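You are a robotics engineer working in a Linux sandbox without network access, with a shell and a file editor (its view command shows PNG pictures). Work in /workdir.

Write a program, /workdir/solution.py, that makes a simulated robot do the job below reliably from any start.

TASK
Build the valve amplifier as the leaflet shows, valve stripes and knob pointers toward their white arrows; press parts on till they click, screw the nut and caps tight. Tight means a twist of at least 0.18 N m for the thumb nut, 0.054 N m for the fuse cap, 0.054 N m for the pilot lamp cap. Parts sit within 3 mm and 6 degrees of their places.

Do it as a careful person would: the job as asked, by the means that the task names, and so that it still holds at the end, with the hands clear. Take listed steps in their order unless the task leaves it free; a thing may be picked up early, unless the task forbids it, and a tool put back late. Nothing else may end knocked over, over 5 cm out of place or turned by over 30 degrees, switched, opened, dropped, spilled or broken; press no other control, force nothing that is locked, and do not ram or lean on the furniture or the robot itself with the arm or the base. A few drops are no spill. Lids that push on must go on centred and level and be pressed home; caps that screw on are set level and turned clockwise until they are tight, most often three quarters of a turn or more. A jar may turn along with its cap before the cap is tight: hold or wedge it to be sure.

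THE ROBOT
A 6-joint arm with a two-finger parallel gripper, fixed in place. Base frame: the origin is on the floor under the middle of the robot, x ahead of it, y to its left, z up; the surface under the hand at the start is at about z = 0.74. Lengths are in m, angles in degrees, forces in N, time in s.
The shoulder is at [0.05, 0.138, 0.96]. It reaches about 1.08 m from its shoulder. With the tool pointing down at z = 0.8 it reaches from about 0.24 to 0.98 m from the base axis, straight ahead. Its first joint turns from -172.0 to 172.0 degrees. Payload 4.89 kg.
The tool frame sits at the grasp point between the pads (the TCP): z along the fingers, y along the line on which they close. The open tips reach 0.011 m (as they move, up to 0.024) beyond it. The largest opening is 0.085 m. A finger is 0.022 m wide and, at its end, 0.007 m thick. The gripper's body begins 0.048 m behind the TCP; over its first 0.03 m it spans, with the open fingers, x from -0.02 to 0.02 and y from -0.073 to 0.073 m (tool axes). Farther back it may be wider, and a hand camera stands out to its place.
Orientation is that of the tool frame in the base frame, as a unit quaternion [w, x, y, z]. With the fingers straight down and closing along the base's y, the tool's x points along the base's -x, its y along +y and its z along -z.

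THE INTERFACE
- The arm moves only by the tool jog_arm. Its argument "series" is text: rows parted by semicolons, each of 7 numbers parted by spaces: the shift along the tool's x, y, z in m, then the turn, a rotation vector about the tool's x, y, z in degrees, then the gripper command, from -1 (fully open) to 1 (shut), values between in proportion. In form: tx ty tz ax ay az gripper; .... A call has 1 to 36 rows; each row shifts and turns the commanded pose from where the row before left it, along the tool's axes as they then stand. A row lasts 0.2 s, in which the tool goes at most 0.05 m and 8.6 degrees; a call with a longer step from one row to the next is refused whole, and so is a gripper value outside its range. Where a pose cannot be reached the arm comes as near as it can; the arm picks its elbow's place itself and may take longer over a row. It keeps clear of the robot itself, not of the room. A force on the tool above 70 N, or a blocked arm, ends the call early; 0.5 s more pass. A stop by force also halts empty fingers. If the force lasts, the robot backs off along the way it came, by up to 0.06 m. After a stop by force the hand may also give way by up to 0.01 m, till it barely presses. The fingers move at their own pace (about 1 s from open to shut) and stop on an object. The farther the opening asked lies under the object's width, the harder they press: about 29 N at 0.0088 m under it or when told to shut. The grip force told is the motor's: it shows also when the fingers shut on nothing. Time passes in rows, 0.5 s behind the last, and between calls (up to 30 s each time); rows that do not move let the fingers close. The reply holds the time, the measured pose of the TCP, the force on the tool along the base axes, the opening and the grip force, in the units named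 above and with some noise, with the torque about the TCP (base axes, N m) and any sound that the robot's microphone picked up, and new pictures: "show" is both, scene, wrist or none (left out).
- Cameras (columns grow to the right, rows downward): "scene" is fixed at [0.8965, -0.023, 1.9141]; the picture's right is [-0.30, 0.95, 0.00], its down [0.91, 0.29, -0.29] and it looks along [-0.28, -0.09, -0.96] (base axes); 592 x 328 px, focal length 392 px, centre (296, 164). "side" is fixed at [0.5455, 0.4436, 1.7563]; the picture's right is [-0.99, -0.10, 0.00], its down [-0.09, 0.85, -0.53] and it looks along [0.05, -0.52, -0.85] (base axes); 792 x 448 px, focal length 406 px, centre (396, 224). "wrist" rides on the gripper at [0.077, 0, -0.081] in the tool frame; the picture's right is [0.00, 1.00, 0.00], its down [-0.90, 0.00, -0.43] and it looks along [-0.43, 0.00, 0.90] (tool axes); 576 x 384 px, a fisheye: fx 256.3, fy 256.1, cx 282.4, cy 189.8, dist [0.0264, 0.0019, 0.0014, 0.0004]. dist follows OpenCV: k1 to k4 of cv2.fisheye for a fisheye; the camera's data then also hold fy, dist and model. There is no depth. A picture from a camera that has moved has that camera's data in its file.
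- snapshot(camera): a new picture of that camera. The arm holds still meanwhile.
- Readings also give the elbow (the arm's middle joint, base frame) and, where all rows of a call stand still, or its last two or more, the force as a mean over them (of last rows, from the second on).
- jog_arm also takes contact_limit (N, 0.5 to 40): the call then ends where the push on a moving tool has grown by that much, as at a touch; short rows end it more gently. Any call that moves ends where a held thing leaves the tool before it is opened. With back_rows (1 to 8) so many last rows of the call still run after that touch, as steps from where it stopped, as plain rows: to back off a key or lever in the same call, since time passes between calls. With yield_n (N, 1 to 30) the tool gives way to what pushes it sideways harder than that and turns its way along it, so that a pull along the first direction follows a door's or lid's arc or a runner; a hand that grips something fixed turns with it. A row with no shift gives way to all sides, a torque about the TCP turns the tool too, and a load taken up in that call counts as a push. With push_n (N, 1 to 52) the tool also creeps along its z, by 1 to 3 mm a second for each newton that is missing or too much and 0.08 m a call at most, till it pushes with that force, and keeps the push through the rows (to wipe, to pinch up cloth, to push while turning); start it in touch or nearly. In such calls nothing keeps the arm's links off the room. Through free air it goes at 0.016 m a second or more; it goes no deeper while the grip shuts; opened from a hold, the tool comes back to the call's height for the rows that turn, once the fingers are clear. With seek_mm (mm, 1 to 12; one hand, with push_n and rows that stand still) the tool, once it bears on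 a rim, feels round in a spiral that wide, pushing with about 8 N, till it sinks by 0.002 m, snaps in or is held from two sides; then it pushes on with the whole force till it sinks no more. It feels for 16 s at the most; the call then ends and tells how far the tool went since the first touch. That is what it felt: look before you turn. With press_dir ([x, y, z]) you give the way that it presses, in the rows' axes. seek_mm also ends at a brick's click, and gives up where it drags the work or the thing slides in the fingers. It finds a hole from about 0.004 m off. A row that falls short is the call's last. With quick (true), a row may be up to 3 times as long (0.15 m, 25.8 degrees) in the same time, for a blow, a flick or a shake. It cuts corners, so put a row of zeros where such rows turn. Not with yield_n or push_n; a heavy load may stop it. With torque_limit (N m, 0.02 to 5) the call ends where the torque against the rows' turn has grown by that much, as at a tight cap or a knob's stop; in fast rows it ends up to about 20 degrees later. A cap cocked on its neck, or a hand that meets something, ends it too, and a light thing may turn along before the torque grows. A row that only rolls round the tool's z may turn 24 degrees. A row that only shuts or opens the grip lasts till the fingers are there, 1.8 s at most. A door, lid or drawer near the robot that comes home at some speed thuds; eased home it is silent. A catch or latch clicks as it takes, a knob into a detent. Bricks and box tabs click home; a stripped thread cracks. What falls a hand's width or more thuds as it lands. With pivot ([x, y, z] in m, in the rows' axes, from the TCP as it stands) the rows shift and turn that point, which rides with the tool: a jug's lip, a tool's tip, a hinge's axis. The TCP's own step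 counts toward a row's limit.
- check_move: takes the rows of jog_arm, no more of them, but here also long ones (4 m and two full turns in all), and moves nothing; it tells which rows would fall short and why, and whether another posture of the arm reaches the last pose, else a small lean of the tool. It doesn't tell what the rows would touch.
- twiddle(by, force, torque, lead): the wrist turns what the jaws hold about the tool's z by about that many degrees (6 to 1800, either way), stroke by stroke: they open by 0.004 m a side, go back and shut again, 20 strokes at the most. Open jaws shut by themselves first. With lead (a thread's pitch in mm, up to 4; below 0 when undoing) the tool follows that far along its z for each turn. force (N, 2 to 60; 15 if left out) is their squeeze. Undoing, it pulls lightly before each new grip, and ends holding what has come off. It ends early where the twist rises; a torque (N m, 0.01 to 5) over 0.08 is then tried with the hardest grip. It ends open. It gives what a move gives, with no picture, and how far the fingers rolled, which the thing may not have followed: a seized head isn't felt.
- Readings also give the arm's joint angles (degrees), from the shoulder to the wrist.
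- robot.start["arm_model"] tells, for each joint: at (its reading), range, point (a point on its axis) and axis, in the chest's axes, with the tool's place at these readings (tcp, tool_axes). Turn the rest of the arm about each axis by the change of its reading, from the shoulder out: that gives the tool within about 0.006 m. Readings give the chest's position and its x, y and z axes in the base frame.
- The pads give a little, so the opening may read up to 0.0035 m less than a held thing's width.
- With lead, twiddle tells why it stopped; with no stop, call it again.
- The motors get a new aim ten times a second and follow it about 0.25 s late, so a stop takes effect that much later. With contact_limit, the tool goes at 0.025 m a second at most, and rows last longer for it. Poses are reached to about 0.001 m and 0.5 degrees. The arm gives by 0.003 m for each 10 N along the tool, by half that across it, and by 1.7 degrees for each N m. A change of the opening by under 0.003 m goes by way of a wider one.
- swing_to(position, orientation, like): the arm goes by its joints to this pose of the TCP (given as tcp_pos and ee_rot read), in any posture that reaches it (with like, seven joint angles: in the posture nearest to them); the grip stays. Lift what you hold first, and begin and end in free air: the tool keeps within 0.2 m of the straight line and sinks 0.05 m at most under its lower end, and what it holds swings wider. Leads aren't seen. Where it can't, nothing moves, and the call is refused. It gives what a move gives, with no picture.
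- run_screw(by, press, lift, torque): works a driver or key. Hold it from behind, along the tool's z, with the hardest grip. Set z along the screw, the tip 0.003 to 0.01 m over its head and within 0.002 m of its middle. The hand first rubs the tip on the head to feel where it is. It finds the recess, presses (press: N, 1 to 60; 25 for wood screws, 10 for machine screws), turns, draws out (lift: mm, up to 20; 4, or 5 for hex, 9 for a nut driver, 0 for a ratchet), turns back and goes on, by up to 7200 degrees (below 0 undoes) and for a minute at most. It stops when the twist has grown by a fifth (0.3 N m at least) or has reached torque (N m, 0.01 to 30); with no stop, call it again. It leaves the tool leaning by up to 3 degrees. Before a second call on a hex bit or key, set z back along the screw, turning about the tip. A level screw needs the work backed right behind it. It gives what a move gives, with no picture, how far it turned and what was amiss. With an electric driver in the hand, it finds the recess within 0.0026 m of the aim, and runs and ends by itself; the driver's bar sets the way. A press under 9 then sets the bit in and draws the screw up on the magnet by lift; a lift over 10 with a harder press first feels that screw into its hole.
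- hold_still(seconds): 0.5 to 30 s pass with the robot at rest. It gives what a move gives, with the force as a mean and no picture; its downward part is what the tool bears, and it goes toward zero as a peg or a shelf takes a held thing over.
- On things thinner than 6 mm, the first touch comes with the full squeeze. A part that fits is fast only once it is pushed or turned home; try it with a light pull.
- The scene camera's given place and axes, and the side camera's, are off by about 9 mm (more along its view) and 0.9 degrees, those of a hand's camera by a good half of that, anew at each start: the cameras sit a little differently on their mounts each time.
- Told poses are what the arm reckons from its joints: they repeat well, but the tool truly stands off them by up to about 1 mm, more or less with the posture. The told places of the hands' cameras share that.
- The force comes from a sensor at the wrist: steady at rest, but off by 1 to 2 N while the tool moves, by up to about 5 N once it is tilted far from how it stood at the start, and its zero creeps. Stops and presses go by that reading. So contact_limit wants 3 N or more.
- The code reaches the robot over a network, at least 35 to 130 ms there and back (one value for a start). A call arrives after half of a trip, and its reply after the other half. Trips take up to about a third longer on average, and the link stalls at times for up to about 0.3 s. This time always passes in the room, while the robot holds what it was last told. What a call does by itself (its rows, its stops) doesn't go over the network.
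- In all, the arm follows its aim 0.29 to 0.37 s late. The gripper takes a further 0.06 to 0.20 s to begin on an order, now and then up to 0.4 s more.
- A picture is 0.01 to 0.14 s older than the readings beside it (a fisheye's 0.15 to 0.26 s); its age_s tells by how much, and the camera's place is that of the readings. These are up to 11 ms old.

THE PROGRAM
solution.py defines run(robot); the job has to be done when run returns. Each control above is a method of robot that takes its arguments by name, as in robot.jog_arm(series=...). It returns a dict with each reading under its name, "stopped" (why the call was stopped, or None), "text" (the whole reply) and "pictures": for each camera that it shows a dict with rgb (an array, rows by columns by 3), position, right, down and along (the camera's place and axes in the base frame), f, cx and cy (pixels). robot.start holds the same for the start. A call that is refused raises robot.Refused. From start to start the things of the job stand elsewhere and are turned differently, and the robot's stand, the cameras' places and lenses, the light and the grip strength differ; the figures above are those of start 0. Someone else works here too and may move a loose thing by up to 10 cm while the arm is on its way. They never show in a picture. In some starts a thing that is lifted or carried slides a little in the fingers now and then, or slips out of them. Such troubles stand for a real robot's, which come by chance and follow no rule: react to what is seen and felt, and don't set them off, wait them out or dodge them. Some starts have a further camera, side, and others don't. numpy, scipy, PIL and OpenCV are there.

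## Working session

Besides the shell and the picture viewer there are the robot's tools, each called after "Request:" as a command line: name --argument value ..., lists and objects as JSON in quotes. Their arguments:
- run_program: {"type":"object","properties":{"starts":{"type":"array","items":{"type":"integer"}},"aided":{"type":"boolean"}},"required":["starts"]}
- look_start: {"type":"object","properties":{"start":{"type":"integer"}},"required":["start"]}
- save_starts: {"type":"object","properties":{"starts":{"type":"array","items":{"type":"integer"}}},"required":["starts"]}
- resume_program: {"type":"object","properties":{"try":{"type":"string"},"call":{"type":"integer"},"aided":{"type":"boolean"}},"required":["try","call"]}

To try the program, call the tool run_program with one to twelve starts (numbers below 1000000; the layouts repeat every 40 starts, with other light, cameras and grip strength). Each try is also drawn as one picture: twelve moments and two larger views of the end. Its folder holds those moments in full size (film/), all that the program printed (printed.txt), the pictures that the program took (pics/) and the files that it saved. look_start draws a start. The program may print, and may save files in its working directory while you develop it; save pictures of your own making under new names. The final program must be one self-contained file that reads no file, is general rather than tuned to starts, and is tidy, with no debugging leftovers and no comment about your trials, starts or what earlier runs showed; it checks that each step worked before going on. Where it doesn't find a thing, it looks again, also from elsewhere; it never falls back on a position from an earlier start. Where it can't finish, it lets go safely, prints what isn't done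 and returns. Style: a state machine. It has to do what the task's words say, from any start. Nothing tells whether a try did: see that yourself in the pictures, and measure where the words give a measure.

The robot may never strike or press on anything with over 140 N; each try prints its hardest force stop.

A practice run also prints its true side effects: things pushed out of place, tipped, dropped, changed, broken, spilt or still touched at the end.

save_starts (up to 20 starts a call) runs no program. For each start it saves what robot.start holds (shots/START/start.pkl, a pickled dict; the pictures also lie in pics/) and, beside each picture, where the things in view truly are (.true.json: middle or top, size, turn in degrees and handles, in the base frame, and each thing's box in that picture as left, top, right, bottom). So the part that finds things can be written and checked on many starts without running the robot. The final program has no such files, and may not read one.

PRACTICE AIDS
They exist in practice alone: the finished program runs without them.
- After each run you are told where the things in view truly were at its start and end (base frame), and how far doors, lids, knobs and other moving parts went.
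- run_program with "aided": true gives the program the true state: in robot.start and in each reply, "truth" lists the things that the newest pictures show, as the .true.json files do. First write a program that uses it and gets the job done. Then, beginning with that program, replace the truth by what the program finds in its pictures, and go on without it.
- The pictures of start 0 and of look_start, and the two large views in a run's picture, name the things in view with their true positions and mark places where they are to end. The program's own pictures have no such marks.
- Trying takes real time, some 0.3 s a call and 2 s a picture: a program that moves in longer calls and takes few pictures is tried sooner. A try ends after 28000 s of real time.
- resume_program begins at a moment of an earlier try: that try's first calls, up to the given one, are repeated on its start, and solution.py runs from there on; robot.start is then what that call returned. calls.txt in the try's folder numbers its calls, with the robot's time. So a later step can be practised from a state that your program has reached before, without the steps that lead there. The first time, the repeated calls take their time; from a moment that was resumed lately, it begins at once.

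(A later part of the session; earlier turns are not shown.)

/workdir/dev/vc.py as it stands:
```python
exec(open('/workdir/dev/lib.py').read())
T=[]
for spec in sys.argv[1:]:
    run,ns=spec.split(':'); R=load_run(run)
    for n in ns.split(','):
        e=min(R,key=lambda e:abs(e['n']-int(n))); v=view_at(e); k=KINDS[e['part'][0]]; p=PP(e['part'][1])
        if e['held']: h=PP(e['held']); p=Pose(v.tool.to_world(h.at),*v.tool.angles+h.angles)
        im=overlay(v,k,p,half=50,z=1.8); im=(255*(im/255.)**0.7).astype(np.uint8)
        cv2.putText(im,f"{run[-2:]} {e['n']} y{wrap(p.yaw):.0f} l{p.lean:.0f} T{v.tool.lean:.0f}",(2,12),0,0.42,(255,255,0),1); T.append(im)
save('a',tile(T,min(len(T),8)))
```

```bash
cd /workdir && cat src/l_world.py src/n_plan.py
```

```text
# ---------------------------------------------------------------- what stands where

# The fittings on the chassis, as upright cylinders (x, y, radius, top).
FIXTURES = np.array([(*BOLT, 3, 50), (*LAMP_HOLDER, 13, 13), (*FUSE_HOLDER, 10.3, 24),
                     *((*at, 4, 16) for at in SHAFTS), *((*at, 18.5, 12) for at in CUPS),
                     *((*at, 17, 4) for at in SOCKETS)]) * MM
FAINT = 0.22   # the least score at which a fallen part counts as seen


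@dataclass(eq=False)
class Part:
    """A part of the kit. Its pose is that of its foot, with x toward its mark."""
    kind: Kind
    pose: Pose
    place: str = "loose"     # or in the rack, in the hand, lost, or on the chassis
    score: float = 0.0
    contrast: float = None   # that of its mark, once it has been seen from close by
    fallen: bool = False     # it has had a fall, and may stand or lie in any way

    def point(self, share):
        """The point of its axis at this share of its height."""
        return self.pose.to_world(UP * self.kind.height * share)

    @property
    def posts(self):
        """Upright cylinders (x, y, radius, top) that together hold it."""
        if not self.pose.lean:
            return np.array([(*self.pose.at[:2], radius, self.pose.at[2] + top) for radius, top in self.kind.hull])
        radius, top = self.kind.radius, self.kind.radius * np.hypot(*self.pose.axes[:2, 2])
        return np.array([(x, y, radius, z + top) for x, y, z in map(self.point, np.linspace(0, 1, 7))])

    def overlaps(self, other):
        return bool((spacing(self.posts[:, None], other.posts) < self.posts[:, 2:3] + other.posts[:, 2]).any())


def box_gap(points, pose, half):
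    """How far points are from a box that stands under `pose`."""
    local = pose.to_local(points)
    return np.maximum(np.max(np.abs(local[..., :2]) - half, axis=-1), local[..., 2])


class World:
    """The table, the furniture on it, and the parts."""

    def __init__(self):
        self.table = self.table_half = self.chassis = self.rack = self.leaflet = None
        self.parts = []
        self.bare = None      # points of the table with nothing on or near them at the outset
        self.clutter = None   # a function: how far places are covered by things that are no parts

    @property
    def loose(self):
        return [part for part in self.parts if part.place == "loose"]

    @property
    def boxes(self):
        """The chassis and the rack, as far as they have been found, each with half its sides."""
        return [(pose, half) for pose, half in ((self.chassis, CHASSIS_HALF), (self.rack, RACK_HALF)) if pose]

    def forget(self, part):
        self.parts = [other for other in self.parts if other is not part]

    def without(self, *parts):
        """A copy of the world in which these parts are missing."""
        world = copy.copy(self)
        world.parts = [part for part in self.parts if part not in parts]
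        return world

    def carry_along(self, place, new):
        """Sets a new pose for the chassis or the rack; the parts on it go with it."""
        old = getattr(self, place)
        for part in self.parts:
            if part.place == place:
                part.pose = Pose(new.to_world(old.to_local(part.pose.at)), part.pose.yaw + new.yaw - old.yaw)
        setattr(self, place, new)

    def in_rack(self, slot):
        return Pose(self.rack.to_world(np.array(slot) * MM), self.rack.yaw - 90.0)

    def sort_twins(self):
        """Of a cap and a knob that look alike, the cap is the one that shows the least of a pointer."""
        def contrast(part):
            return TWIN_CONTRAST + (0.01 if part.kind.mark else -0.01) if part.contrast is None else part.contrast

        for cap, knob in TWINS:
            twins = [part for part in self.loose if part.kind in (cap, knob) and not part.pose.lean]
            wanted = not any(part.kind is cap and part not in twins for part in self.parts)
            for rank, part in enumerate(sorted(twins, key=contrast)):
                plain = len(twins) > 1 or part.contrast is None or part.contrast < TWIN_CONTRAST
                part.kind = cap if rank == 0 and plain and wanted else knob

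    def floor(self, points):
        """The height of what is under the points: the table, the rack or the chassis."""
        height = np.full(np.shape(points)[:-1], TABLE)
        for pose, half in self.boxes:
            height = np.where((np.abs(pose.to_local(points)[..., :2]) < half).all(-1), pose.at[2], height)
        return height

    def inside_table(self, points):
        return np.min(self.table_half - np.abs(self.table.to_local(points)[..., :2]), axis=-1)

    def map_table(self, plan):
        """Notes where the table is bare, and where it is covered by something other than the kit."""
        mat, seen = plan.layer("mat", TABLE)
        bare = (blur(mat * seen, 5) > 0.93) & (self.inside_table(plan.points) > 0.04)
        self.bare = plan.points[bare][::5] + UP * TABLE
        covered = (blur(mat, 3) < 0.15) & seen & (self.floor(plan.points) == TABLE)
        for part in self.loose:
            covered &= spacing(plan.points, part.pose.at) > part.kind.radius + 0.03
        covered = ndimage.binary_dilation(covered, iterations=4).astype(float)
        self.clutter = RegularGridInterpolator(plan.lines, covered, bounds_error=False, fill_value=1.0)

    def in_work_area(self, points):
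        """On the table, within reach, and not among the things that stand past the rack."""
        past_rack = (points - self.rack.at) @ unit((self.rack.at - self.chassis.at) * [1, 1, 0])
        return (self.inside_table(points) > 0) & (past_rack < 0.14) & (spacing(points, SHOULDER) < 1.1)

    def wall_gap(self, points):
        """How far points are inside the table's edges; a wall may stand a little past any but the robot's."""
        local, robot = (self.table.to_local(p)[..., :2] for p in (points, np.zeros(3)))
        gaps, robot_gaps = (np.concatenate([self.table_half - p, self.table_half + p], -1) for p in (local, robot))
        return np.delete(gaps, robot_gaps.argmin(), axis=-1).min(-1)

    def furniture_gap(self, points):
        gaps = [np.ones(points.shape[:-1]), *(box_gap(points, pose, half) for pose, half in self.boxes)]
        if self.leaflet:
            x, y, z = np.moveaxis(self.leaflet.to_local(points), -1, 0)
            face = (z * LEAFLET_DEPTH - y * LEAFLET_HEIGHT) / np.hypot(LEAFLET_DEPTH, LEAFLET_HEIGHT)
            limits = [np.abs(x) - LEAFLET_HALF, face, y - LEAFLET_DEPTH - 0.01, z - LEAFLET_HEIGHT]
            gaps.append(np.max(limits, axis=0) - 0.004)
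        return np.min(gaps, axis=0)

    def posts(self, ignoring=None):
        """Parts and fittings as upright cylinders (x, y, radius, top), but not those at the point `ignoring`."""
        things = [(part.pose.at, part.posts) for part in self.parts if part.place != "hand"]
        for x, y, radius, top in FIXTURES if self.chassis else ():
            at = self.chassis.to_world([x, y, top])
            things.append((at, [(*at[:2], radius, at[2])]))
        kept = [rows for at, rows in things if ignoring is None or spacing(at, ignoring) > 0.008]
        return np.vstack([np.zeros((0, 4)), *kept])

    def gap(self, points, ignoring=None):
        """How far each point is from everything but the table top."""
        posts = self.posts(ignoring)
        to_posts = np.maximum(spacing(points[..., None, :], posts) - posts[:, 2], points[..., 2:] - posts[:, 3])
        gaps = [to_posts.min(-1, initial=1.0), self.furniture_gap(points), self.wall_gap(points) + 0.008]
        return np.min(gaps, axis=0)

    def room(self, tool, opening, ignoring=None, load=np.zeros((0, 3))):
        """The least gap round the arm, the hand and its load in a pose; below zero if it can't be there."""
        joints = posture(tool)
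        if joints is None:
            return -1.0
        hand = tool.to_world(np.vstack([hand_points(round(opening, 3)), load]))
        if hand[:, 2].min() < TABLE + MM:
            return -1.0
        centres, radii = joints.spheres[:, :3], joints.spheres[:, 3]
        links = np.minimum(self.gap(centres), centres[:, 2] - TABLE) - radii - 0.008
        return float(min(self.gap(hand, ignoring).min(), links.min()))

    def in_sight(self, view, point):
        """Whether a point is in the picture, and not behind the furniture or the parts that stand on that."""
        if not view.shows(point[None])[0]:
            return False
        return self.without(*self.loose).gap(np.linspace(point, view.at, 60)[1:], point).min() > 0


def seat_point(world, step, height=None):
    return world.chassis.to_world(np.array([*step.spot, step.seat if height is None else height]) * MM)


def examine(views, world, kind, near, **spans):
    """Fits a part near this pose in the views that show it best."""
    middle = near.to_world(UP * kind.height * 0.7)
    views = sorted((view for view in views if world.in_sight(view, middle)), key=lambda view: -view.scale(middle))[:3]
    pose, score = align(views, part_outline(kind, whole=bool(near.lean)), near, **spans)
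    return Part(kind, pose, score=score * float(ramp(colour_share(views, kind, pose), -0.2, 0.5)))


def find_loose(views, world, centre, half):
    """All that looks like a loose part standing on the table, the likeliest first."""
    plan = Plan(views, centre, half, cell=0.004)
    free = (world.inside_table(plan.points) > 0.008) & (world.furniture_gap(plan.points + UP * (TABLE + 0.01)) > 0)
    found = []
    for kind in LOOSE:
        cues = [(kind.colour, 0.012, 0.6 * kind.radius)]
        if kind is CAPACITOR:
            cues = [(kind.colour, 0.028, kind.radius)]
        if kind is SHIELD:
            cues = [(kind.colour, kind.height, 0.012), ("hollow", kind.height, 0.005)]
        span = 0.008 + 0.15 * kind.height
        found += [examine(views, world, kind, Pose(point + UP * TABLE), x=span, y=span)
                  for colour, height, size in cues for point in plan.spots(colour, TABLE + height, size, free)[:12]]
    kept = []
    for part in sorted(found, key=lambda part: -part.score):
        if not any(map(part.overlaps, kept)):
            kept.append(part)
    return kept


def find_fallen(view, world, kind, centre, half):
    """Fits of a part that may stand or lie in any way on the table, the rack or the chassis."""
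    def corners(x, y, radius, top):
        return np.vstack([circle(radius + MM, (x, y, z), 12) for z in (world.floor(np.array([x, y, 0])), top)])

    def beside(posts):
        return view.clear * (1 - silhouette(view, [corners(*post) for post in posts]))

    unknown = beside(world.posts())
    if kind in (TRANSFORMER, CAPACITOR):   # no fitting has their colour, so they can be made out in front of one
        unknown = np.maximum(unknown, view.colours[kind.colour] * beside(p for part in world.parts for p in part.posts))
    figure = unknown * (1 - np.max([view.colours[ground] for ground in ("mat", "teal", "wood")], axis=0))
    view.colours["sought"] = unknown * view.colours[kind.colour]
    plan = Plan([view], centre[:2], (half, half), cell=0.003)
    floors, (radius, foot, top) = world.floor(plan.points), np.array(kind.band) * MM
    attitudes = [(lean, yaw) for lean in (0, *kind.tilts) for yaw in range(0, 360, 20 if lean % 180 else 360)]
    span, fits = 0.004 + 0.2 * (top - foot), []
    for floor in np.unique(floors):
        level = floor + min(kind.radius, kind.height)
        free = (floors == floor) & world.in_work_area(plan.points) & (world.furniture_gap(plan.points + UP * level) > 0)
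        free &= (floor > TABLE) | (world.clutter(plan.points[..., :2]) < 0.5)
        for spot in plan.spots("sought", level, radius, free)[:3]:
            ray = spot + UP * level - view.at
            for lean, yaw in attitudes:
                pose = kind.resting(spot + UP * floor, yaw, lean)
                seen = pose.to_world(UP * (foot + top) / 2) - view.at
                fits.append(examine([view], world, kind, pose.shifted(ray * seen[2] / ray[2] - seen),
                                    x=span, y=0.007, yaw=12 if lean % 180 else 0))
    return [replace(fit, score=fit.score * float(ramp(snugness(view, figure, fit), -0.1, 0.7))) for fit in fits]


def find_lost(view, world, step, point, empty):
    """A step's part that has fallen: round this point, on to its own fitting, or back into the rack.

    `empty` holds the places that have already been tried for it in vain.
    """
    kind, half = step.kind, (step.entry - step.seat) / 2
    fitting = Pose(seat_point(world, step, step.seat + half), world.chassis.yaw + step.facing)
    fits = [examine([view], world, kind, fitting, x=0.002, y=0.002, z=(half + 1) * MM)]
    for slot in (world.in_rack(slot) for sort, slot in RACK_SLOTS if sort is kind):
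        if all(spacing(slot.at, part.pose.at) > 0.01 for part in world.parts):
            fits.append(examine([view], world, kind, slot, x=0.002, y=0.002))
    fits = [fit for fit in fits if fit.score > 0.3] + find_fallen(view, world, kind, point, 0.22)
    fits = [fit for fit in fits if fit.score > FAINT and all(spacing(fit.point(0.5), at) > 0.006 for at in empty)]
    return max((replace(fit, fallen=True) for fit in fits), key=lambda fit: fit.score, default=None)


def find_near(view, world, part):
    """The best fit of a part that may have rolled or toppled; where it was thought to be counts for more."""
    same = examine([view], world, part.kind, part.pose, x=0.008, y=0.008, yaw=15 if part.pose.lean % 180 else 0)
    fits = find_fallen(view, world.without(part), part.kind, part.point(0.5), 0.07)
    best = max(fits, key=lambda fit: fit.score, default=same)
    best = best if best.score > 1.08 * same.score else same
    if looks_reversed(view, part.kind, best.pose):
        best.pose = Pose(best.point(1), best.pose.yaw + 180.0, 180.0 - best.pose.lean)
    return best if best.score > FAINT else None


def displaced(view, world):
    """The loose parts that do not show where they were."""
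    return [part for part in world.loose if world.in_sight(view, part.point(0.5))
            and examine([view], world, part.kind, part.pose, x=0.004, y=0.004).score < FAINT]


def refresh(views, world, centre, half):
    """Brings the list of loose parts up to date with these views. Gives the doubtful finds."""
    for part in world.loose:
        showing = [view for view in views if world.in_sight(view, part.point(0.5))]
        middle = circle(0.005, part.point(0.5))
        bare = [sample(view.colours["mat"], view.project(middle)).mean() > 0.8 for view in showing]
        if bare and all(bare) and examine(showing, world, part.kind, part.pose, x=0.005, y=0.005).score < 0.3:
            world.forget(part)
    doubtful = []
    for found in find_loose(views, world, centre, half):
        same = next(filter(found.overlaps, world.loose), None)
        if found.score < 0.43:
            doubtful += [] if same else [found]
        elif not same:
            world.parts.append(found)
        elif same.kind in LOOSE and same.kind.colour == found.kind.colour and not same.pose.lean \
                and spacing(same.pose.at, found.pose.at) > 0.004:
            same.pose, same.score = found.pose, found.score
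    return doubtful


# ---------------------------------------------------------------- planning

STEEP = 50   # a squat part that is set down at a lesser lean comes upright


@dataclass(frozen=True)
class Grasp:
    pose: Pose
    opening: float
    direct: bool = True    # the part can go to its place in this grip
    tilt: float = 0.0      # the part's lean, as seen along the tool's y
    righted: float = 0.0   # the lean in which it can be set down again


def off_floor(tool, opening, floor):
    """The tool's pose, raised if need be so that the finger tips are no lower than the floor."""
    corners = tool.to_world([(x * MM, 0, -tip_reach(opening)) for x in (-11, 11)])
    return tool.raised(max(floor - corners[:, 2].min(), 0))


def grip_pose(kind, foot, yaw, lean=0.0):
    """The tool's pose for gripping an upright part."""
    slant = np.sin(np.radians(lean))
    tips = max(kind.tips, min(kind.tips, 5) + 11 * abs(slant))
    ends = Pose(foot + UP * tips * MM - along(yaw) * 6 * MM * slant, yaw, lean)
    return replace(ends, at=ends.to_world(UP * tip_reach(kind.width * MM)))


def fallen_grip_pose(kind, point, yaw, lean):
    """The same for gripping a part that has fallen over, at this point."""
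    pads = Pose(point, yaw, lean)
    return replace(pads, at=pads.to_world(UP * (tip_reach(kind.width * MM) - 0.008)))


def breadth(part, tool):
    """How wide a part may be between the pads of a tool in this pose."""
    kind, skew = part.kind, np.arcsin(min(abs(part.pose.axes[:, 2] @ tool.axes[:, 1]), 1))
    if not part.pose.lean:
        return kind.width * MM
    return min(2 * kind.radius * np.cos(skew) + kind.height * np.sin(skew),
               2 * kind.radius / np.cos(skew) + FINGER_WIDTH * np.tan(skew))


def holding(part_in_tool, part):
    """The tool's pose that brings a held part into the pose `part`; the held part's pose has x along the tool's."""
    turned = Pose(np.zeros(3), part.yaw, part.lean - part_in_tool.lean, -part_in_tool.roll)
    return turned.shifted(part.at - turned.to_world(part_in_tool.at))


def placing_cost(world, step, tool):
    """How awkward it is to fit a step's part with the tool ending in this pose; infinite if it can't be done."""
    turns = (0.0, -100.0, -50.0, 50.0, 100.0) if step.fastening == "screw" else (0.0,)
    room = min(world.room(replace(tool, yaw=tool.yaw + turn), step.kind.width * MM + RELEASE, seat_point(world, step))
               for turn in turns)
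    if room < 0.002 or posture(tool.raised(0.08)) is None:
        return np.inf
    x, y, _ = tool.to_local(world.chassis.to_world(ARROWS)).T
    arrows = np.sum((x > -0.11) & (x < np.where(np.abs(y) > 0.045, 0.05, -0.015)) & (np.abs(y) < 0.17))
    return 3 * ramp(room, 0.012, 0.002) + 3 * ramp(arrows, 4, 1) + 2 * ramp(abs(posture(tool).twist), 120, 170)


def free_grip(world, part, pose, now):
    """The grip in about this pose, with the opening that there is room for, and how awkward it is; or None."""
    floor = world.floor(part.point(0.5)) if part.pose.lean or part.place == "rack" else part.pose.at[2]
    pose = off_floor(pose, part.kind.width * MM, floor - MM)
    joints = posture(pose)
    for play in (0.008, 0.004) if joints and posture(above(pose, part)) else ():
        opening = breadth(part, pose) + 2 * play
        room = world.room(off_floor(pose, opening, floor + 0.003), opening, part.pose.at)
        if opening < FULL_OPENING and room > 0.0015 and world.room(above(pose, part), opening) > 0.0015:
            pose = unwound(pose)
            cost = 4 * ramp(room, 0.012, 0.002) + (play < 0.008) + abs(pose.yaw - now.yaw) / 150
            strain = ramp(abs(joints.twist), 140, 170) + 2 * ramp(joints.elbow, 28, 15)
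            return Grasp(pose, opening, False), cost + strain
    return None


def standing_grips(world, part, step, now, leans):
    """Grips on an upright part, with their costs. Only an upright hand can take it straight to its place."""
    kind = part.kind
    for lean, yaw in itertools.product(leans, now.yaw + steps(177.5, 2.5 if max(leans) > 30 else 5.0)):
        if free := free_grip(world, part, grip_pose(kind, part.pose.at, yaw, lean), now):
            grasp, cost = free
            placing = np.inf if lean or kind is not step.kind else 0.0
            if kind.mark and not placing and (part.contrast is not None or part.place == "rack"):
                turned = yaw + world.chassis.yaw + step.facing - part.pose.yaw
                placing = placing_cost(world, step, grip_pose(kind, seat_point(world, step), turned))
                cost += 3 * ramp(abs(along(yaw - part.pose.yaw)[1]), 0.7, 0.9)   # a mark beside a finger reads badly
            if kind.mark == "stripe":
                cost += 12 * ramp(abs(wrap(yaw + 180 - part.pose.yaw)), 15, 75)
            yield replace(grasp, direct=placing < np.inf), cost + min(placing, 20) + abs(lean) / 10 + (lean < 0)


def righting_grips(world, part, now):
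    """Grips across a fallen part, in which the wrist can stand it up or, if it is on its head, lay it down."""
    kind, tilt = part.kind, part.pose.lean
    point, yaws = part.point(0.34 if tilt > 140 else 0.66), part.pose.yaw + steps(180.0 * (tilt == 180), 15.0)
    for lean, yaw, side in itertools.product((45, 50, 55, 60), yaws, (1, -1)):
        left = max(tilt - lean - (44 if side > 0 else 55), 0)
        if left > STEEP:
            if tilt < 180:
                continue
            left = kind.tilts[0]
        if free := free_grip(world, part, fallen_grip_pose(kind, point, yaw + 90 * (1 - side), side * lean), now):
            yield replace(free[0], tilt=side * tilt, righted=side * left), free[1] + lean / 10 + left / 2


def rescue_grips(world, part, now, skews):
    """Grips that only take a fallen part to a better place. They may be askew to it, or beside its middle."""
    for lean, skew, side, shift in itertools.product(steps(45, 15), skews, (1, -1), (0, 1, -1)):
        yaw, tilt = part.pose.yaw + skew + 90 * (1 - side), side * part.pose.lean
        pose = fallen_grip_pose(part.kind, part.point(0.5) + along(yaw) * shift * 0.007, yaw, lean)
        if free := free_grip(world, part, pose, now):
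            yield replace(free[0], tilt=tilt, righted=tilt), free[1] + abs(lean) / 10 + abs(skew) / 30 + abs(shift)


def plan_grasp(world, part, step, now, failed):
    """The best grip on a part: one that takes it toward its place if that can be had, else any that is free.

    Grips like the `failed` ones come last of their sort, and not at all once two of those are like them.
    """
    def best(grips):
        rated = [(grasp, cost, sum(close(grasp.pose, other, 0.03, 25) for other in failed)) for grasp, cost in grips]
        return min(((cost + 15 * count, grasp) for grasp, cost, count in rated if count < 2),
                   key=lambda pair: pair[0], default=(0, None))[1]

    if part.pose.lean:
        endwise = (90, 75, -75, 60, -60) if part.kind.mark != "stripe" else ()   # not on a valve's pins
        choices = (righting_grips(world, part, now),
                   *(rescue_grips(world, part, now, skews) for skews in ((0,), (15, -15, 30, -30, 45, -45, *endwise))))
    else:
        choices = (standing_grips(world, part, step, now, leans)
                   for leans in ((0,), (12, -12, 22, -22), (32, -32, 38, -38), (43, -43, 46, -46, 50, 55)))
    return next(filter(None, map(best, choices)), None)


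def in_the_way(world, part, step, now):
    """The loose parts that leave no room to grip this one, and can be gripped themselves."""
    others = [other for other in world.loose if other is not part]
    grasp = plan_grasp(world.without(*others), part, step, now, ())
    for other in sorted(others, key=lambda other: spacing(other.pose.at, part.pose.at)) if grasp else ():
        alone = world.without(*(rest for rest in others if rest is not other))
        if not free_grip(alone, part, grasp.pose, now) and plan_grasp(world, other, step, now, ()):
            yield other


def above(grip, part):
    """Where the hand waits over a part, its tips clear of all that may stand round it."""
    return grip.at_height(max(part.posts[:, 3].max() + 0.012, TABLE + 0.078) + 0.024)


def drawn_in(pose, shift):
    """The pose shifted, and turned as far as need be to keep the last joint well within its range."""
    base = base_angle(pose.at + shift)
    return replace(pose.shifted(shift), yaw=float(np.clip(pose.yaw, base - 155.0, base + 155.0)))


def lifted(pose, height):
    """The pose raised toward a height, as far as the arm reaches; at the edge of its range, drawn in a little."""
    if posture(pose) is None:
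        pose = drawn_in(pose, -0.006 * along(heading(pose.at)))
    while pose.at[2] < height - 1e-6 and posture(higher := pose.at_height(min(height, pose.at[2] + 0.01))):
        pose = higher
    return pose


def plan_route(world, start, goal, opening, load):
    """The corners of a free way from start to goal: up, across, and down; lower and shorter ways first."""
    home = along(np.clip((heading(start.at) + heading(goal.at)) / 2, -45, 15)) * 0.56
    low = max(start.at[2], goal.at[2])
    heights = [low, *(z for z in np.arange(0.88, 1.17, 0.04) if z > low + 0.015)]
    ways = sorted(itertools.product((0.0, 0.25, 0.6, 1.0), heights), key=lambda way: way[1] + 0.2 * way[0])
    for margin, (inward, height) in itertools.product((0.025, 0.008), ways):
        ends = [lifted(pose, height) for pose in (start, goal)]
        turns = [drawn_in(pose.at_height(height), (home - pose.at) * [inward, inward, 0]) if inward else pose
                 for pose in ends]
        corners = [start, ends[0], *turns, ends[1], goal]
        tight = min(0.008, *(world.room(pose, opening, load=load) for pose in ends))
        if tight > 0 and all(world.room(pose, opening, load=load) >
                             np.clip(0.3 * min(spacing(pose.at, end.at) for end in ends), 0.7 * tight, margin)
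                             for a, b in zip(corners[1:4], corners[2:5]) for pose in between(a, b, 0.015)):
            return corners
    return None


def vantage(world, point, side=0.0):
    """A free pose from which the camera sees a point well, if there is one."""
    for back, height, swing in itertools.product((0.04, 0.14, 0.24, 0.34), (0.99, 1.07), (0.0, 30.0, -30.0)):
        yaw = heading(point) + side + swing
        slant = np.degrees(np.arctan2(back + 0.077, height + 0.081 - point[2]))
        pose = Pose(point - along(yaw) * back, yaw, min(0.0, 22.0 - slant)).at_height(height)
        if world.room(pose, FULL_OPENING) > 0.025 and posture(pose).elbow > 28:
            return pose
    return None


def search_points(world, hints, centre):
    """Where to look for a part: at the hints, then over the table from `centre` outward, but not past the rack."""
    table = world.table.to_world(grid(*(steps(half - 0.12, 0.2) for half in world.table_half), [0.0]))
    points = np.vstack([*hints, centre, table[np.argsort(spacing(table, centre))]])
    return points[world.in_work_area(points)]
```

```bash
cd /workdir && python3 dev/vc.py 035_start67:549,555,580,587 ; sed -n 1,134p src/b_things.py
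```

```text
# ---------------------------------------------------------------- the kit (millimetres)

@dataclass(frozen=True)
class Kind:
    """A sort of part. Its shape is a stack of convex pieces, each a list of (radius, height)."""
    name: str
    colour: str
    band: tuple           # a radius, and the heights between which it has that colour
    outline: tuple        # the pieces that show clearly from above
    width: float          # between the pads
    tips: float           # height of the finger tips above the foot, when gripped
    mark: str = ""        # what shows its direction: a pointer or a stripe
    underside: tuple = ()  # the pieces that show once it has fallen over
    tilts: tuple = ()     # the leans at which it may then lie
    bulge: tuple = ()     # (radius, top) of what the outline leaves out

    @cached_property
    def hull(self):
        """Radii and tops, in metres, of upright cylinders that together hold the part."""
        return np.array([np.vstack(self.outline).max(0), *self.bulge]) * MM

    @property
    def radius(self):
        return self.hull[:, 0].max()

    @property
    def height(self):
        return self.hull[:, 1].max()

    def resting(self, point, yaw, lean):
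        """The pose of a part that rests on a floor, its middle over this point of it."""
        radii, heights = np.vstack([*self.outline, *self.underside, (0, 0)]).T * MM
        axis = Pose(point, yaw, lean).axes[:, 2]
        lift = np.max(radii * np.hypot(*axis[:2]) - heights * axis[2])
        return Pose(point - self.height / 2 * axis * [1, 1, 0] + UP * lift, yaw, lean)


def rings(height, *radii):
    return tuple(((radius, height),) for radius in radii)


def drum(radius, foot, top, *circles):
    """A cylinder, with its top face and the circles on that."""
    return ((radius, foot), (radius, top)), *rings(top, radius, *circles)


def dome(radius, foot, top):
    return tuple((radius * np.cos(a), foot + (top - foot) * np.sin(a)) for a in np.radians([0, 20, 40, 60, 80]))


def knob(colour):
    skirt, body = ((13.5, 0.5), (13.5, 3)), ((11, 3.7), (11, 19), (9.7, 20))
    return Kind(f"{colour} knob", colour, (9.4, 0.5, 19.5), (skirt, body, *rings(20, 9.7)), 21.5, 6,
                "pointer", rings(0.5, 13.5, 3), (95, 180))


def valve(name, colour, base, crown, width, tips, tilt, bulge=()):
    pins, plate = ((9.5, 2), (9.5, base[0])), ((8, base[1]), (8, crown[1]))
    return Kind(f"{name} valve", colour, (14.5, *base), (*drum(16, *base), dome(*crown)), width, tips,
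                "stripe", (pins, *rings(base[0], 16), plate), (tilt,), bulge)


TRANSFORMER = Kind("transformer", "copper", (20, 2, 29), (((28.7, 4), (28.2, 28)), *rings(29.7, 3.3)), 58, 8)
WASHER = Kind("washer", "steel", (15, 2, 2), rings(2, 21, 2.8), 41.5, -4.5)
NUT = Kind("thumb nut", "brass", (8.2, 3.3, 14), drum(11.7, 3.3, 14, 2.7), 25, 3,
           underside=(((7, 0), (7, 3.3)), *rings(0, 7, 2.7)), tilts=(90, 180), bulge=((12.5, 14),))
BULB = Kind("bulb", "brass", (3, 0, 13), (((5.2, 14), *dome(5.2, 24.5, 28.5)),), 10.5, 19,
            underside=(((4, 0), (4, 14)),), tilts=(87,))
FUSE = Kind("fuse", "steel", (2, 0, 32), drum(3, 10, 32), 6.4, 24, underside=(((3, 0), (3, 32)),), tilts=(90,))
LAMP_CAP = Kind("lamp cap", "red", (9, 10, 28), (*rings(10, 13), ((12, 10), *dome(12, 16, 28))), 26, 3,
                underside=(((13, 0), (13, 10)), *rings(0, 13, 10)), tilts=(95, 115, 132, 148, 180))
FUSE_CAP = Kind("fuse cap", "black", (7.4, 0.4, 20.5), drum(10.5, 0.4, 20.5), 21, 6,
                underside=rings(0.4, 10.5, 7.5), tilts=(90, 180))
RED_KNOB, CREAM_KNOB, BLACK_KNOB = map(knob, ("red", "cream", "black"))
CAPACITOR = Kind("capacitor", "blue", (10.5, 0.7, 50), (((15, 0.7), (15, 49)), *rings(50, 11.7)), 30, 30,
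                 underside=rings(0.7, 15), tilts=(90, 180))
RECTIFIER = valve("rectifier", "bakelite", (13.5, 34), (14.1, 98, 108.5), 41, 65, 85, ((20.5, 90),))
POWER_VALVE = valve("power", "brown", (14, 34.5), (14.5, 82, 93.5), 29.5, 61, 92)
SMALL_VALVE = valve("small", "red", (14.6, 30.5), (14, 61, 71.5), 28, 43, 93)
SHIELD = Kind("shield", "steel", (12, 0, 65), rings(65, 17.5, 7.8), 39.5, 40,
              underside=(((20, 0), (20, 63.5)), *rings(0, 20, 17)), tilts=(90, 180), bulge=((20, 65),))

LOOSE = (TRANSFORMER, NUT, LAMP_CAP, FUSE_CAP, RED_KNOB, CREAM_KNOB, BLACK_KNOB, CAPACITOR, SHIELD)
FIDDLY = (WASHER, BULB, FUSE)                             # too thin to be put down and picked up again
TWINS = ((LAMP_CAP, RED_KNOB), (FUSE_CAP, BLACK_KNOB))   # a cap and a knob that look alike
TWIN_CONTRAST = 0.22                                      # a pointer stands out more than this, a cap's top less
LEGIBLE = {"pointer": 0.11, "stripe": 0.22, "": 0.0}      # the least contrast at which a mark can be read

CHASSIS_HALF, CHASSIS_TOP = np.array([160, 100]) * MM, TABLE + 56 * MM
SOCKETS = [(-35, 66), (40, 66), (115, 66), (56, -2), (124, -2)]
SHAFTS = [(-55, -68), (5, -68), (65, -68), (125, -68)]
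CUPS = [(-68, -4), (-8, -2)]
BOLT, LAMP_HOLDER, FUSE_HOLDER = (-115, 58), (-125, -70), (-130, -14)
ARROWS = np.array([(x, y - 25, 0) for x, y in SOCKETS] + [(x, y + 20, 0) for x, y in SHAFTS]) * MM

RACK_HALF, RACK_TOP = np.array([122, 60]) * MM, TABLE + 22 * MM
RACK_SLOTS = [(RECTIFIER, (-96, -34, -14.6)), (WASHER, (-32, -34, 10)), (FUSE, (32, -34, -10)),
              (SMALL_VALVE, (96, -34, -14.6)), (POWER_VALVE, (-96, 34, -14.6)), (POWER_VALVE, (-32, 34, -14.6)),
              (BULB, (32, 34, -10)), (SMALL_VALVE, (96, 34, -14.6))]

LEAFLET_HALF, LEAFLET_DEPTH, LEAFLET_HEIGHT = 209 * MM, 150 * MM, 261 * MM


@dataclass(frozen=True)
class Step:
    """A step of the leaflet. Heights are those of the part's foot above the chassis's plate."""
    kind: Kind
    spot: tuple
    entry: float          # where the part first meets its fitting
    seat: float           # where it is home, or where its thread begins
    fastening: str = ""   # a click, a screw, or none
    facing: float = 0.0   # heading of its mark on the chassis
    pitch: float = 0.0
    travel: float = 0.0   # how far it screws down
    torque: float = 0.0   # what counts as tight, in N m


STEPS = [
    Step(TRANSFORMER, BOLT, 50, 1),
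    Step(WASHER, BOLT, 50, 31),
    Step(NUT, BOLT, 50, 38, "screw", pitch=0.8, travel=5, torque=0.18),
    Step(BULB, LAMP_HOLDER, 13, 2, "click"),
    Step(FUSE, FUSE_HOLDER, 24, 2),
    Step(LAMP_CAP, LAMP_HOLDER, 30, 10, "screw", pitch=1.5, travel=3, torque=0.054),
    Step(FUSE_CAP, FUSE_HOLDER, 34, 19, "screw", pitch=1.5, travel=3, torque=0.054),
    *(Step(kind, spot, 16, 4, "click", 90)
      for kind, spot in zip((RED_KNOB, CREAM_KNOB, CREAM_KNOB, BLACK_KNOB), SHAFTS)),
    *(Step(CAPACITOR, spot, 12, 0, "click") for spot in CUPS),
    *(Step(kind, spot, 4, -10.6, "click", -90)
      for kind, spot in zip((RECTIFIER, POWER_VALVE, POWER_VALVE, SMALL_VALVE, SMALL_VALVE), SOCKETS)),
    *(Step(SHIELD, spot, 62, 0.5, "click") for spot in SOCKETS[3:]),
]
```

```bash
cd /workdir && cat dev/vc.py dev/vs.py; grep -n "^@\|^>" runs/035_start67/trace.txt | tail -5; tail -150 runs/035_start67/trace.txt | cut -c1-200 | head -60
```

```text
exec(open('/workdir/dev/lib.py').read())
T=[]
for spec in sys.argv[1:]:
    run,ns=spec.split(':'); R=load_run(run)
    for n in ns.split(','):
        e=min(R,key=lambda e:abs(e['n']-int(n))); v=view_at(e); k=KINDS[e['part'][0]]; p=PP(e['part'][1])
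        if e['held']: h=PP(e['held']); p=Pose(v.tool.to_world(h.at),*v.tool.angles+h.angles)
        im=overlay(v,k,p,half=50,z=1.8); im=(255*(im/255.)**0.7).astype(np.uint8)
        cv2.putText(im,f"{run[-2:]} {e['n']} y{wrap(p.yaw):.0f} l{p.lean:.0f} T{v.tool.lean:.0f}",(2,12),0,0.42,(255,255,0),1); T.append(im)
save('a',tile(T,min(len(T),8)))
exec(open('/workdir/dev/lib.py').read())
T=[]
for spec in sys.argv[1:]:
    run,ns=spec.split(':'); R=load_run(run)
    for n in ns.split(','):
        e=min(R,key=lambda e:abs(e['n']-int(n))); v=view_at(e); im=v.rgb.copy()
        for name,p,pl in e['parts']:
            if pl!='hand': cv2.circle(im,tuple(v.project(PP(p).to_world(UP*KINDS[name].height/2)).astype(int)),2,(0,255,0),-1)
        im=im[10:300,90:470].copy(); cv2.putText(im,f"{run[-2:]} {e['n']} {e['state']} {e['part'] and e['part'][0]}",(2,14),0,0.5,(255,255,0),1); T.append(im)
save('a',tile(T,min(len(T),4)))
19 shield pick #512 t1189 r881 at[0.643 -0.271 0.842] y56 l-0 w55.2 part[0.643 -0.271 0.740] s0.96
      settle n1 e[-0.1 -0.0 -0.5] -0.0 0.1
      down 38.8 went[-0.1 -0.1 -38.7]
19 shield aim #516 t1199 r888 at[0.643 -0.271 0.833] y56 l0 w39.6 h-26.5 held[0.3 -0.0 -62.9]
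   TROUBLE the part has slipped out of the fingers
19 shield recover #516 t1202 r892 at[0.609 -0.143 0.935] y-1 l0 w25.2 h76.1 held[0.3 -0.0 -62.9]
19 shield search #518 t1205 r894 at[0.608 -0.143 0.935] y-1 l-0 w33.2
19 shield approach #520 t1209 r900 at[0.570 -0.135 0.990] y-13 l-19 w85.2 part[0.552 -0.232 0.760] s0.29
19 shield pick #522 t1216 r913 at[0.569 -0.224 0.842] y25 l-30 w56.0 part[0.553 -0.236 0.760] s0.43
      settle n1 e[-0.1 -0.0 0.2] 0.1 0.2
      down 71.8 went[0.0 -0.1 -72.0]
19 shield set_down #526 t1232 r925 at[0.567 -0.232 0.800] y17 l-45 w38.4 h-6.6 held[-17.9 0.0 3.2]
      settle n3 e[-0.3 -0.4 0.3] 0.0 -0.0
      #531 jog F[1.2 -1.2 3.1] w38.4 h-36.2 row 16: touch 
      down 60.0 went[0.2 0.0 -40.4]
19 shield approach #533 t1246 r940 at[0.558 -0.265 0.820] y17 l-45 w47.6 part[0.544 -0.269 0.760] s0.43
19 shield pick #535 t1252 r947 at[0.595 -0.254 0.842] y17 l45 w55.6 part[0.547 -0.277 0.760] s0.50
      settle n3 e[0.4 -0.2 0.4] -0.3 -0.2
      down 72.0 went[-0.3 -0.4 -72.2]
19 shield set_down #541 t1265 r957 at[0.598 -0.263 0.800] y16 l45 w38.8 h-6.5 held[-30.4 0.0 -44.9]
      settle n3 e[-0.5 -0.1 0.0] 0.1 0.3
      #546 jog F[1.5 -1.0 2.6] w38.8 h-53.2 row 15: touch 
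      down 60.0 went[0.2 -0.2 -37.4]
19 shield approach #548 t1281 r975 at[0.580 -0.263 0.846] y16 l-44 w47.6 part[0.589 -0.260 0.740] s0.50
19 shield pick #550 t1286 r982 at[0.590 -0.260 0.841] y16 l-0 w55.6 part[0.590 -0.260 0.740] s0.48
      settle n1 e[-0.3 -0.1 0.7] -0.0 -0.1
      down 40.0 went[0.0 -0.1 -40.9]
19 shield aim #554 t1296 r988 at[0.589 -0.260 0.832] y16 l-0 w38.8 h-26.0 held[0.1 0.0 -61.9]
      measure_held d[-0.3 0.1 -0.0] yaw0.0 lean0.0,0.0 s0.40
      measure_held d[-1.4 0.4 1.3] yaw0.0 lean0.0,0.0 s0.46
      measure_held d[-2.3 -0.0 3.3] yaw0.0 lean-0.4,0.0 s0.45
      relocate d[-0.4 0.1 0.0] yaw-0.04
19 shield insert #556 t1301 r994 at[0.588 -0.069 0.933] y-44 l0 w38.8 h75.1 held[-0.2 0.1 -61.9]
      settle n1 e[0.1 0.0 0.2] -0.5 -0.3
      #558 jog F[0.2 0.2 1.3] w38.8 h58.8 row 7: touch 
      down 70.7 went[0.1 0.1 -8.4]
      #559 jog F[0.2 0.5 1.5] w38.8 h58.8 row 3: touch 
      down 62.3 went[-0.2 0.0 0.0]
      #560 jog seek F[-5.2 1.8 9.5] w38.4 h58.2  touch=[0.0016, -0.0002, -0.0002]
      #561 jog F[-0.2 -1.0 1.8] w38.4 h58.4 row 3: touch 
      down 61.7 went[0.6 -0.1 0.2]
      #562 jog seek F[0.1 -4.5 11.3] w38.4 h58.2  touch=[-0.0068, 0.0053, 0.0001]
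      #563 jog F[0.8 -0.8 2.8] w38.4 h58.9 row 4: touch heard=pop
      down 61.7 went[-0.1 0.8 0.7]
19 shield withdraw #563 t1343 r1069 at[0.583 -0.063 0.917] y-48 l-2 w38.4 h58.9 held[-0.2 0.1 -61.9]
19 shield aim #564 t1345 r1071 at[0.582 -0.063 0.927] y-48 l-1 w38.4 h69.0 held[-0.2 0.1 -61.9]
      measure_held d[-0.2 -0.1 -0.0] yaw0.0 lean0.0,0.0 s0.30
      measure_held d[-2.2 0.5 2.6] yaw0.0 lean0.0,0.0 s0.45
      measure_held d[2.2 -0.0 2.3] yaw0.0 lean-3.1,0.0 s0.43
      relocate d[0.3 0.1 0.0] yaw0.01
19 shield insert #566 t1348 r1075 at[0.588 -0.069 0.934] y-48 l0 w38.4 h78.3 held[-2.4 0.6 -59.3]
      settle n1 e[-0.1 0.2 0.2] -0.0 0.1
      #568 jog F[-0.1 0.2 1.5] w38.4 h61.9 row 5: touch heard=snap
      down 70.7 went[0.0 -0.3 -5.3]
      #569 jog F[0.2 0.4 1.5] w38.4 h61.8 row 3: touch 
      down 65.4 went[-0.2 0.0 -0.1]
      #570 jog seek F[-3.8 0.9 8.7] w38.4 h60.6  touch=[0.0018, 0.0001, -0.0014]
      #571 jog F[0.4 -0.1 1.8] w38.4 h60.7 row 3: touch 
      down 64.1 went[0.0 -0.1 0.1]
      #572 jog seek F[0.2 0.1 1.9] w38.4 h60.8 row 3: it sank and bears again, or is held from two sides touch=[-0.0042, -0.0015, 0.0004]
```

```bash
cd /workdir && python3 dev/vc.py 035_start67:521,534,549,555,580,587 035_start66:857,869,877,910,916
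```

```text
(no output)
```

View /workdir/v/a.png

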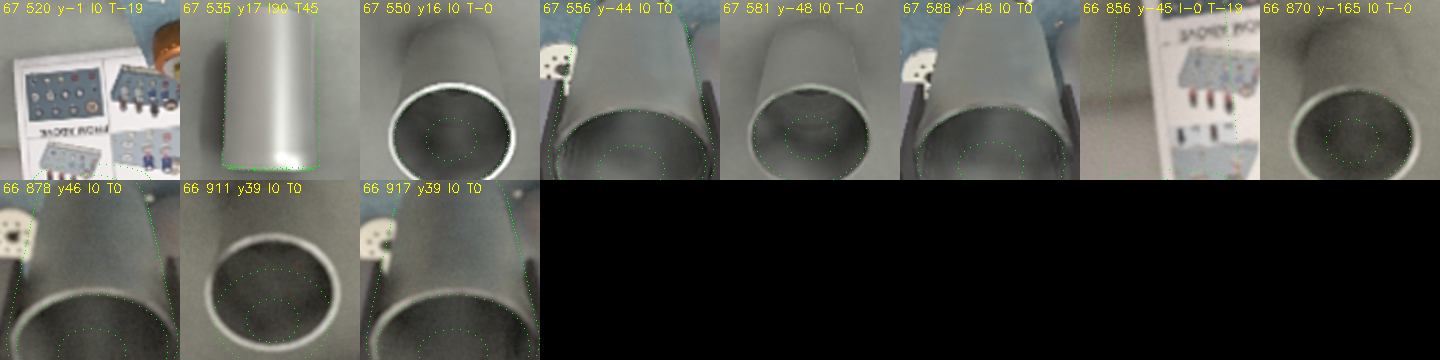

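```bash
cd /workdir && cat src/d_fit.py && cat dev/lib.py
```

```text
# ---------------------------------------------------------------- fitting outlines to pictures

def circle(radius, centre, count=36):
    return along(np.arange(count) * 360.0 / count) * radius + centre


def sides(loop):
    """The segments of a closed line."""
    return np.stack([loop, np.roll(loop, -1, axis=0)], 1)


def rectangle(half, z=0.0):
    return np.array([(-half[0], -half[1], z), (half[0], -half[1], z), (half[0], half[1], z), (-half[0], half[1], z)])


def subdivided(segments, step):
    """Points about `step` apart on the segments, and the direction at each."""
    runs = segments[:, 1] - segments[:, 0]
    lengths = np.linalg.norm(runs, axis=1)
    ends = np.cumsum(lengths)
    marks = np.arange(step / 2, ends[-1], step)
    index = np.searchsorted(ends, marks)
    return segments[index, 1] - unit(runs[index]) * (ends[index] - marks)[:, None], unit(runs[index])


def solids(kind, whole):
    """The corners of each convex piece of a part."""
    return [np.vstack([circle(r, UP * z) for r, z in piece]) * MM for piece in kind.outline + kind.underside * whole]


def part_outline(kind, whole=False):
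    """A function that gives the visible outline of a part, in the part's own axes."""
    pieces = solids(kind, whole)

    def outline(view, pose):
        def nearness(piece):
            heights = piece[:, 2]
            return abs(eye - np.clip(eye, heights.min(), heights.max())), np.ptp(heights), piece[:, 0].max()

        eye, visible, cover = pose.to_local(view.at)[2], [], []
        for piece in sorted(pieces, key=nearness):
            pixels = view.project(pose.to_world(piece)).astype(np.float32)
            hull = cv2.convexHull(pixels, returnPoints=False)[:, 0]
            points, ways = subdivided(sides(piece[hull]), 1.5 / view.scale(pose.at))
            free = [all(cv2.pointPolygonTest(shape, pixel, True) < -0.5 for shape in cover)
                    for pixel in view.project(pose.to_world(points)).tolist()]
            visible.append((points[free], ways[free]))
            cover.append(pixels[hull])
        return tuple(np.vstack(column) for column in zip(*visible))
    return outline


def drawn_outline(*loops):
    """The same for lines that look alike from every side."""
    segments = np.vstack([sides(loop) for loop in loops])
    return lambda view, pose: subdivided(segments, 5.0 / view.scale(pose.at))


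def align(views, outline, pose, x=0.0, y=0.0, z=0.0, yaw=0.0, lean=0.0, roll=0.0, pull=0.0):
    """Moves the pose, within the spans given, to where its outline lies best on the edges.

    Gives that pose and a score from 0 to 1. `pull` is what a move by a whole span costs.
    """
    spans = np.array([x, y, z, *np.radians([yaw, lean, roll])])
    moved, score = np.zeros(6), 0.0
    for stage, pixels in enumerate((1.3, 0.45, 0.15)):
        seen = []
        for view in views:
            local, ways = outline(view, pose)
            shown = view.shows(pose.to_world(local))
            if shown.mean() > 0.25:
                chosen = np.flatnonzero(shown)[::1 if stage else 1 + shown.sum() // 130]
                seen.append((view, pose.to_world(local[chosen]), ways[chosen] @ pose.axes.T))
        if not seen:
            return pose, 0.0
        everything = np.vstack([points for _, points, _ in seen])
        middle, level = everything.mean(0), turn_z(pose.yaw).T
        lever = np.linalg.norm(everything - middle, axis=1).mean()
        step = pixels / np.mean([view.scale(pose.at) for view, _, _ in seen]) / np.repeat([1, lever], 3)
        reach = np.minimum(spans, 3 * step) if stage else spans
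        moves = grid(*(steps(half, size) for half, size in zip(reach, step)))
        scores = np.zeros(len(moves))
        for view, points, ways in seen:
            tangent = unit(view.project(points + MM * ways) - view.project(points))
            motions = np.stack([*np.broadcast_to(level[:, None], (3, *points.shape)),
                                *np.cross(level[::-1, None], points - middle)])
            normals = tangent[:, ::-1] * [1, -1]
            for batch in np.array_split(np.arange(len(moves)), 1 + len(moves) // 400):
                strength = view.edge_strength(points + np.tensordot(moves[batch], motions, 1), normals)
                scores[batch] += strength.sum(1) / len(everything)
        best = np.argmax(scores - pull * (((moved + moves) / np.maximum(spans, 1e-9)) ** 2).sum(1))
        moved, score = moved + moves[best], scores[best]
        turned = Pose(np.zeros(3), *pose.angles + np.degrees(moves[best, 3:]))
        pose = turned.shifted(middle + moves[best, :3] @ level - turned.to_world(pose.to_local(middle)))
    return pose, float(score)


def colour_share(views, kind, pose):
    """How much of the part, in this pose, has the part's colour."""
    def share(colour, radius, heights):
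        points = pose.to_world(np.vstack([circle(radius, UP * z, 12) for z in heights]) * MM)
        values = []
        for view in views:
            shown = view.shows(points)
            if kind.mark == "stripe":   # the far side of a valve's base is behind its glass
                distances = np.linalg.norm(points - view.at, axis=1).reshape(-1, 12)
                shown &= (distances < np.median(distances, axis=1, keepdims=True)).ravel()
            values += list(sample(view.colours[colour], view.project(points))[shown])
        return float(np.mean(values)) if values else 0.0

    radius, foot, top = kind.band
    if kind is SHIELD and not pose.lean:   # bright steel may mirror the room, but the hole in its top stays dark
        return max(share(kind.colour, radius, [top]), share("dark", 4, [top]) - 0.3)
    return share(kind.colour, radius, np.linspace(foot, top, 5)[1:])


def looks_reversed(view, kind, pose):
    """Whether a part that has the same outline either way round shows the camera the wrong end."""
    def tone(image, share):
        points = pose.to_world(circle(share * kind.radius, UP * kind.height * (eye > 0)))
        return np.median(sample(image, view.project(points)))

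    eye = unit(pose.to_local(view.at))[2]
    if kind is CAPACITOR:   # its foot is blue, its top is not
        foot = tone(view.colours["blue"], 0.4) > 0.5
    elif kind is FUSE_CAP:  # its foot is open, and darker than the rim
        foot = tone(view.rgb[..., 1], 0.86) + 8 > 1.45 * (tone(view.rgb[..., 1], 0.4) + 8)
    else:
        return False
    return abs(eye) > 0.3 and foot == (eye > 0)


def silhouette(view, pieces):
    """One where the picture shows any of these convex solids."""
    mask = np.zeros(view.rgb.shape[:2], np.uint8)
    for piece in pieces:
        cv2.fillConvexPoly(mask, cv2.convexHull((16 * view.project(piece)).astype(np.int32)), 1, shift=4)
    return mask


def snugness(view, figure, part):
    """How much more of `figure` lies inside the part's silhouette than just outside it."""
    inside = silhouette(view, map(part.pose.to_world, solids(part.kind, whole=True)))
    outside = cv2.dilate(inside, np.ones((7, 7))) - cv2.dilate(inside, np.ones((3, 3)))
    return cv2.mean(figure, inside)[0] - cv2.mean(figure, outside)[0]


def ridge(view, pose, strips, dark=False):
    """How much brighter (or darker) two inner strips are than the outer strip beside each, point by point."""
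    light = np.log(blur(view.rgb[..., 1], 0.5) + 8) * (-1 if dark else 1)
    outer_a, inner_a, inner_b, outer_b = (sample(light, view.project(pose.to_world(strip * MM)), cv2.INTER_CUBIC)
                                          for strip in strips)
    return np.stack([inner_a - outer_a, inner_b - outer_b])


def read_mark(view, kind, pose):
    """The heading of a knob's pointer or a valve's stripe, and its contrast against what lies beside it."""
    def pointer(angles, middles):
        line = middles[:, None] + along(angles)[:, None] * np.linspace(-4, 4, 14)[:, None] + UP * 20
        strips = [line + along(angles + 90.0)[:, None] * offset for offset in (-1.7, -0.4, 0.4, 1.7)]
        return ridge(view, pose, strips, kind.colour == "cream")

    if kind.mark == "pointer":
        angles = np.arange(0.0, 360.0, 2.0)
        rough = angles[pointer(angles, along(angles) * 5).mean((0, 2)).argmax()]
        turns, offsets = grid(steps(16.0, 0.25), steps(1.6, 0.08)).T
        angles = rough + turns
        rise = pointer(angles, along(rough) * 5 + along(rough + 90.0) * offsets[:, None])
    else:
        angles = heading(pose.to_local(view.at)) + steps(65.0, 0.5)
        rise = ridge(view, pose, [along(angles + offset)[:, None] * 16 + np.linspace(17, 29, 12)[:, None] * UP
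                                  for offset in (-12, -4, 4, 12)])
    scores = rise.mean((0, 2))
    weights = np.maximum(scores - scores.max() + 0.1 * abs(scores.max()), 0) + 1e-12
    contrast = np.percentile(rise[:, scores.argmax()].min(0), 15)
    return pose.yaw + np.average(angles, weights=weights), float(contrast)
import glob,pickle,sys,time
for _f in sorted(glob.glob('/workdir/src/*.py')): exec(compile(open(_f).read(),_f,'exec'))
def datasets(pat='runs/01[45]_*'):
    for d in sorted(glob.glob(pat)):
        try: T,L=pickle.load(open(d+'/log.pkl','rb'))
        except FileNotFoundError: continue
        T=list(T)
        for l in L:
            for t in l[5] or []:
                if not any(spacing(t['centre'],u['centre'])<0.005 for u in T): T.append(t)
        yield d,T,L
def save(n,im): cv2.imwrite('/workdir/v/'+n+'.png',np.clip(im,0,255).astype(np.uint8)[...,::-1] if im.ndim==3 else np.clip(im,0,255).astype(np.uint8))
def tile(T,n):
    T=list(T)
    while len(T)%n: T.append(T[0]*0)
    return np.vstack([np.hstack(T[i:i+n]) for i in range(0,len(T),n)])
def views_of(L,cam=None):
    cam=cam or Camera()
    V=[View(l[1],cam,Pose(l[2],l[3],l[4]),FULL_OPENING) for l in L]
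    cam.mat=mat_tint(V[3])
    return V,cam
def world_of(d,L):
    m,mat,ta,ty,half,ca,cy,ra,ry,la,ly=pickle.load(open('/workdir/dev/fixed.pkl','rb'))[d]
    V,cam=views_of(L,Camera(m,mat,4)); W=World(); W.table=Pose(ta,ty); W.table_half=half; W.chassis=Pose(ca,cy); W.rack=Pose(ra,ry); W.leaflet=Pose(la,ly)
    return V,W
KINDS={k.name:k for k in [s.kind for s in STEPS]}
def PP(t): return t and Pose(*t)
def load_run(d):
    return pickle.load(open(sorted(glob.glob(f'/workdir/runs/{d}*'))[0]+'/views.pkl','rb'))
def cam_of(e): return Camera(e['mount'].copy(),e['cast'] if 'cast' in e else np.zeros(2) if e['mat'] is None else (e['mat']-MAT_TINT)*0.96,3)
def view_at(e):
    pic=dict(e['pic']); pic['rgb']=cv2.imdecode(pic['rgb'],1)
    return View(pic,cam_of(e),PP(e['tool']),e['opening'])
def world_at(e):
    W=World(); W.table=PP(e['table'][0]); W.table_half=e['table'][1]; W.chassis=PP(e['chassis']); W.rack=PP(e['rack']); W.leaflet=PP(e['leaflet'])
    W.parts=[Part(KINDS[n],PP(p),{'table':'loose'}.get(pl,pl)) for n,p,pl in e['parts']]
    return W
def overlay(v,kind,pose,half=45,z=2.5,col=(0,255,0),im=None,c=None):
    c=v.project(pose.to_world(UP*kind.height/2)).astype(int) if c is None else c
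    if im is None: im=cv2.resize(cv2.getRectSubPix(v.rgb,(2*half,2*half),(c[0]-0.5,c[1]-0.5)),None,fx=z,fy=z,interpolation=cv2.INTER_CUBIC)
    pts,_=part_outline(kind,bool(pose.lean))(v,pose)
    for p in ((v.project(pose.to_world(pts))-c+half+0.5)*z-0.5)[::2]: cv2.circle(im,tuple(np.round(p).astype(int)),0,col,-1)
    return im
```

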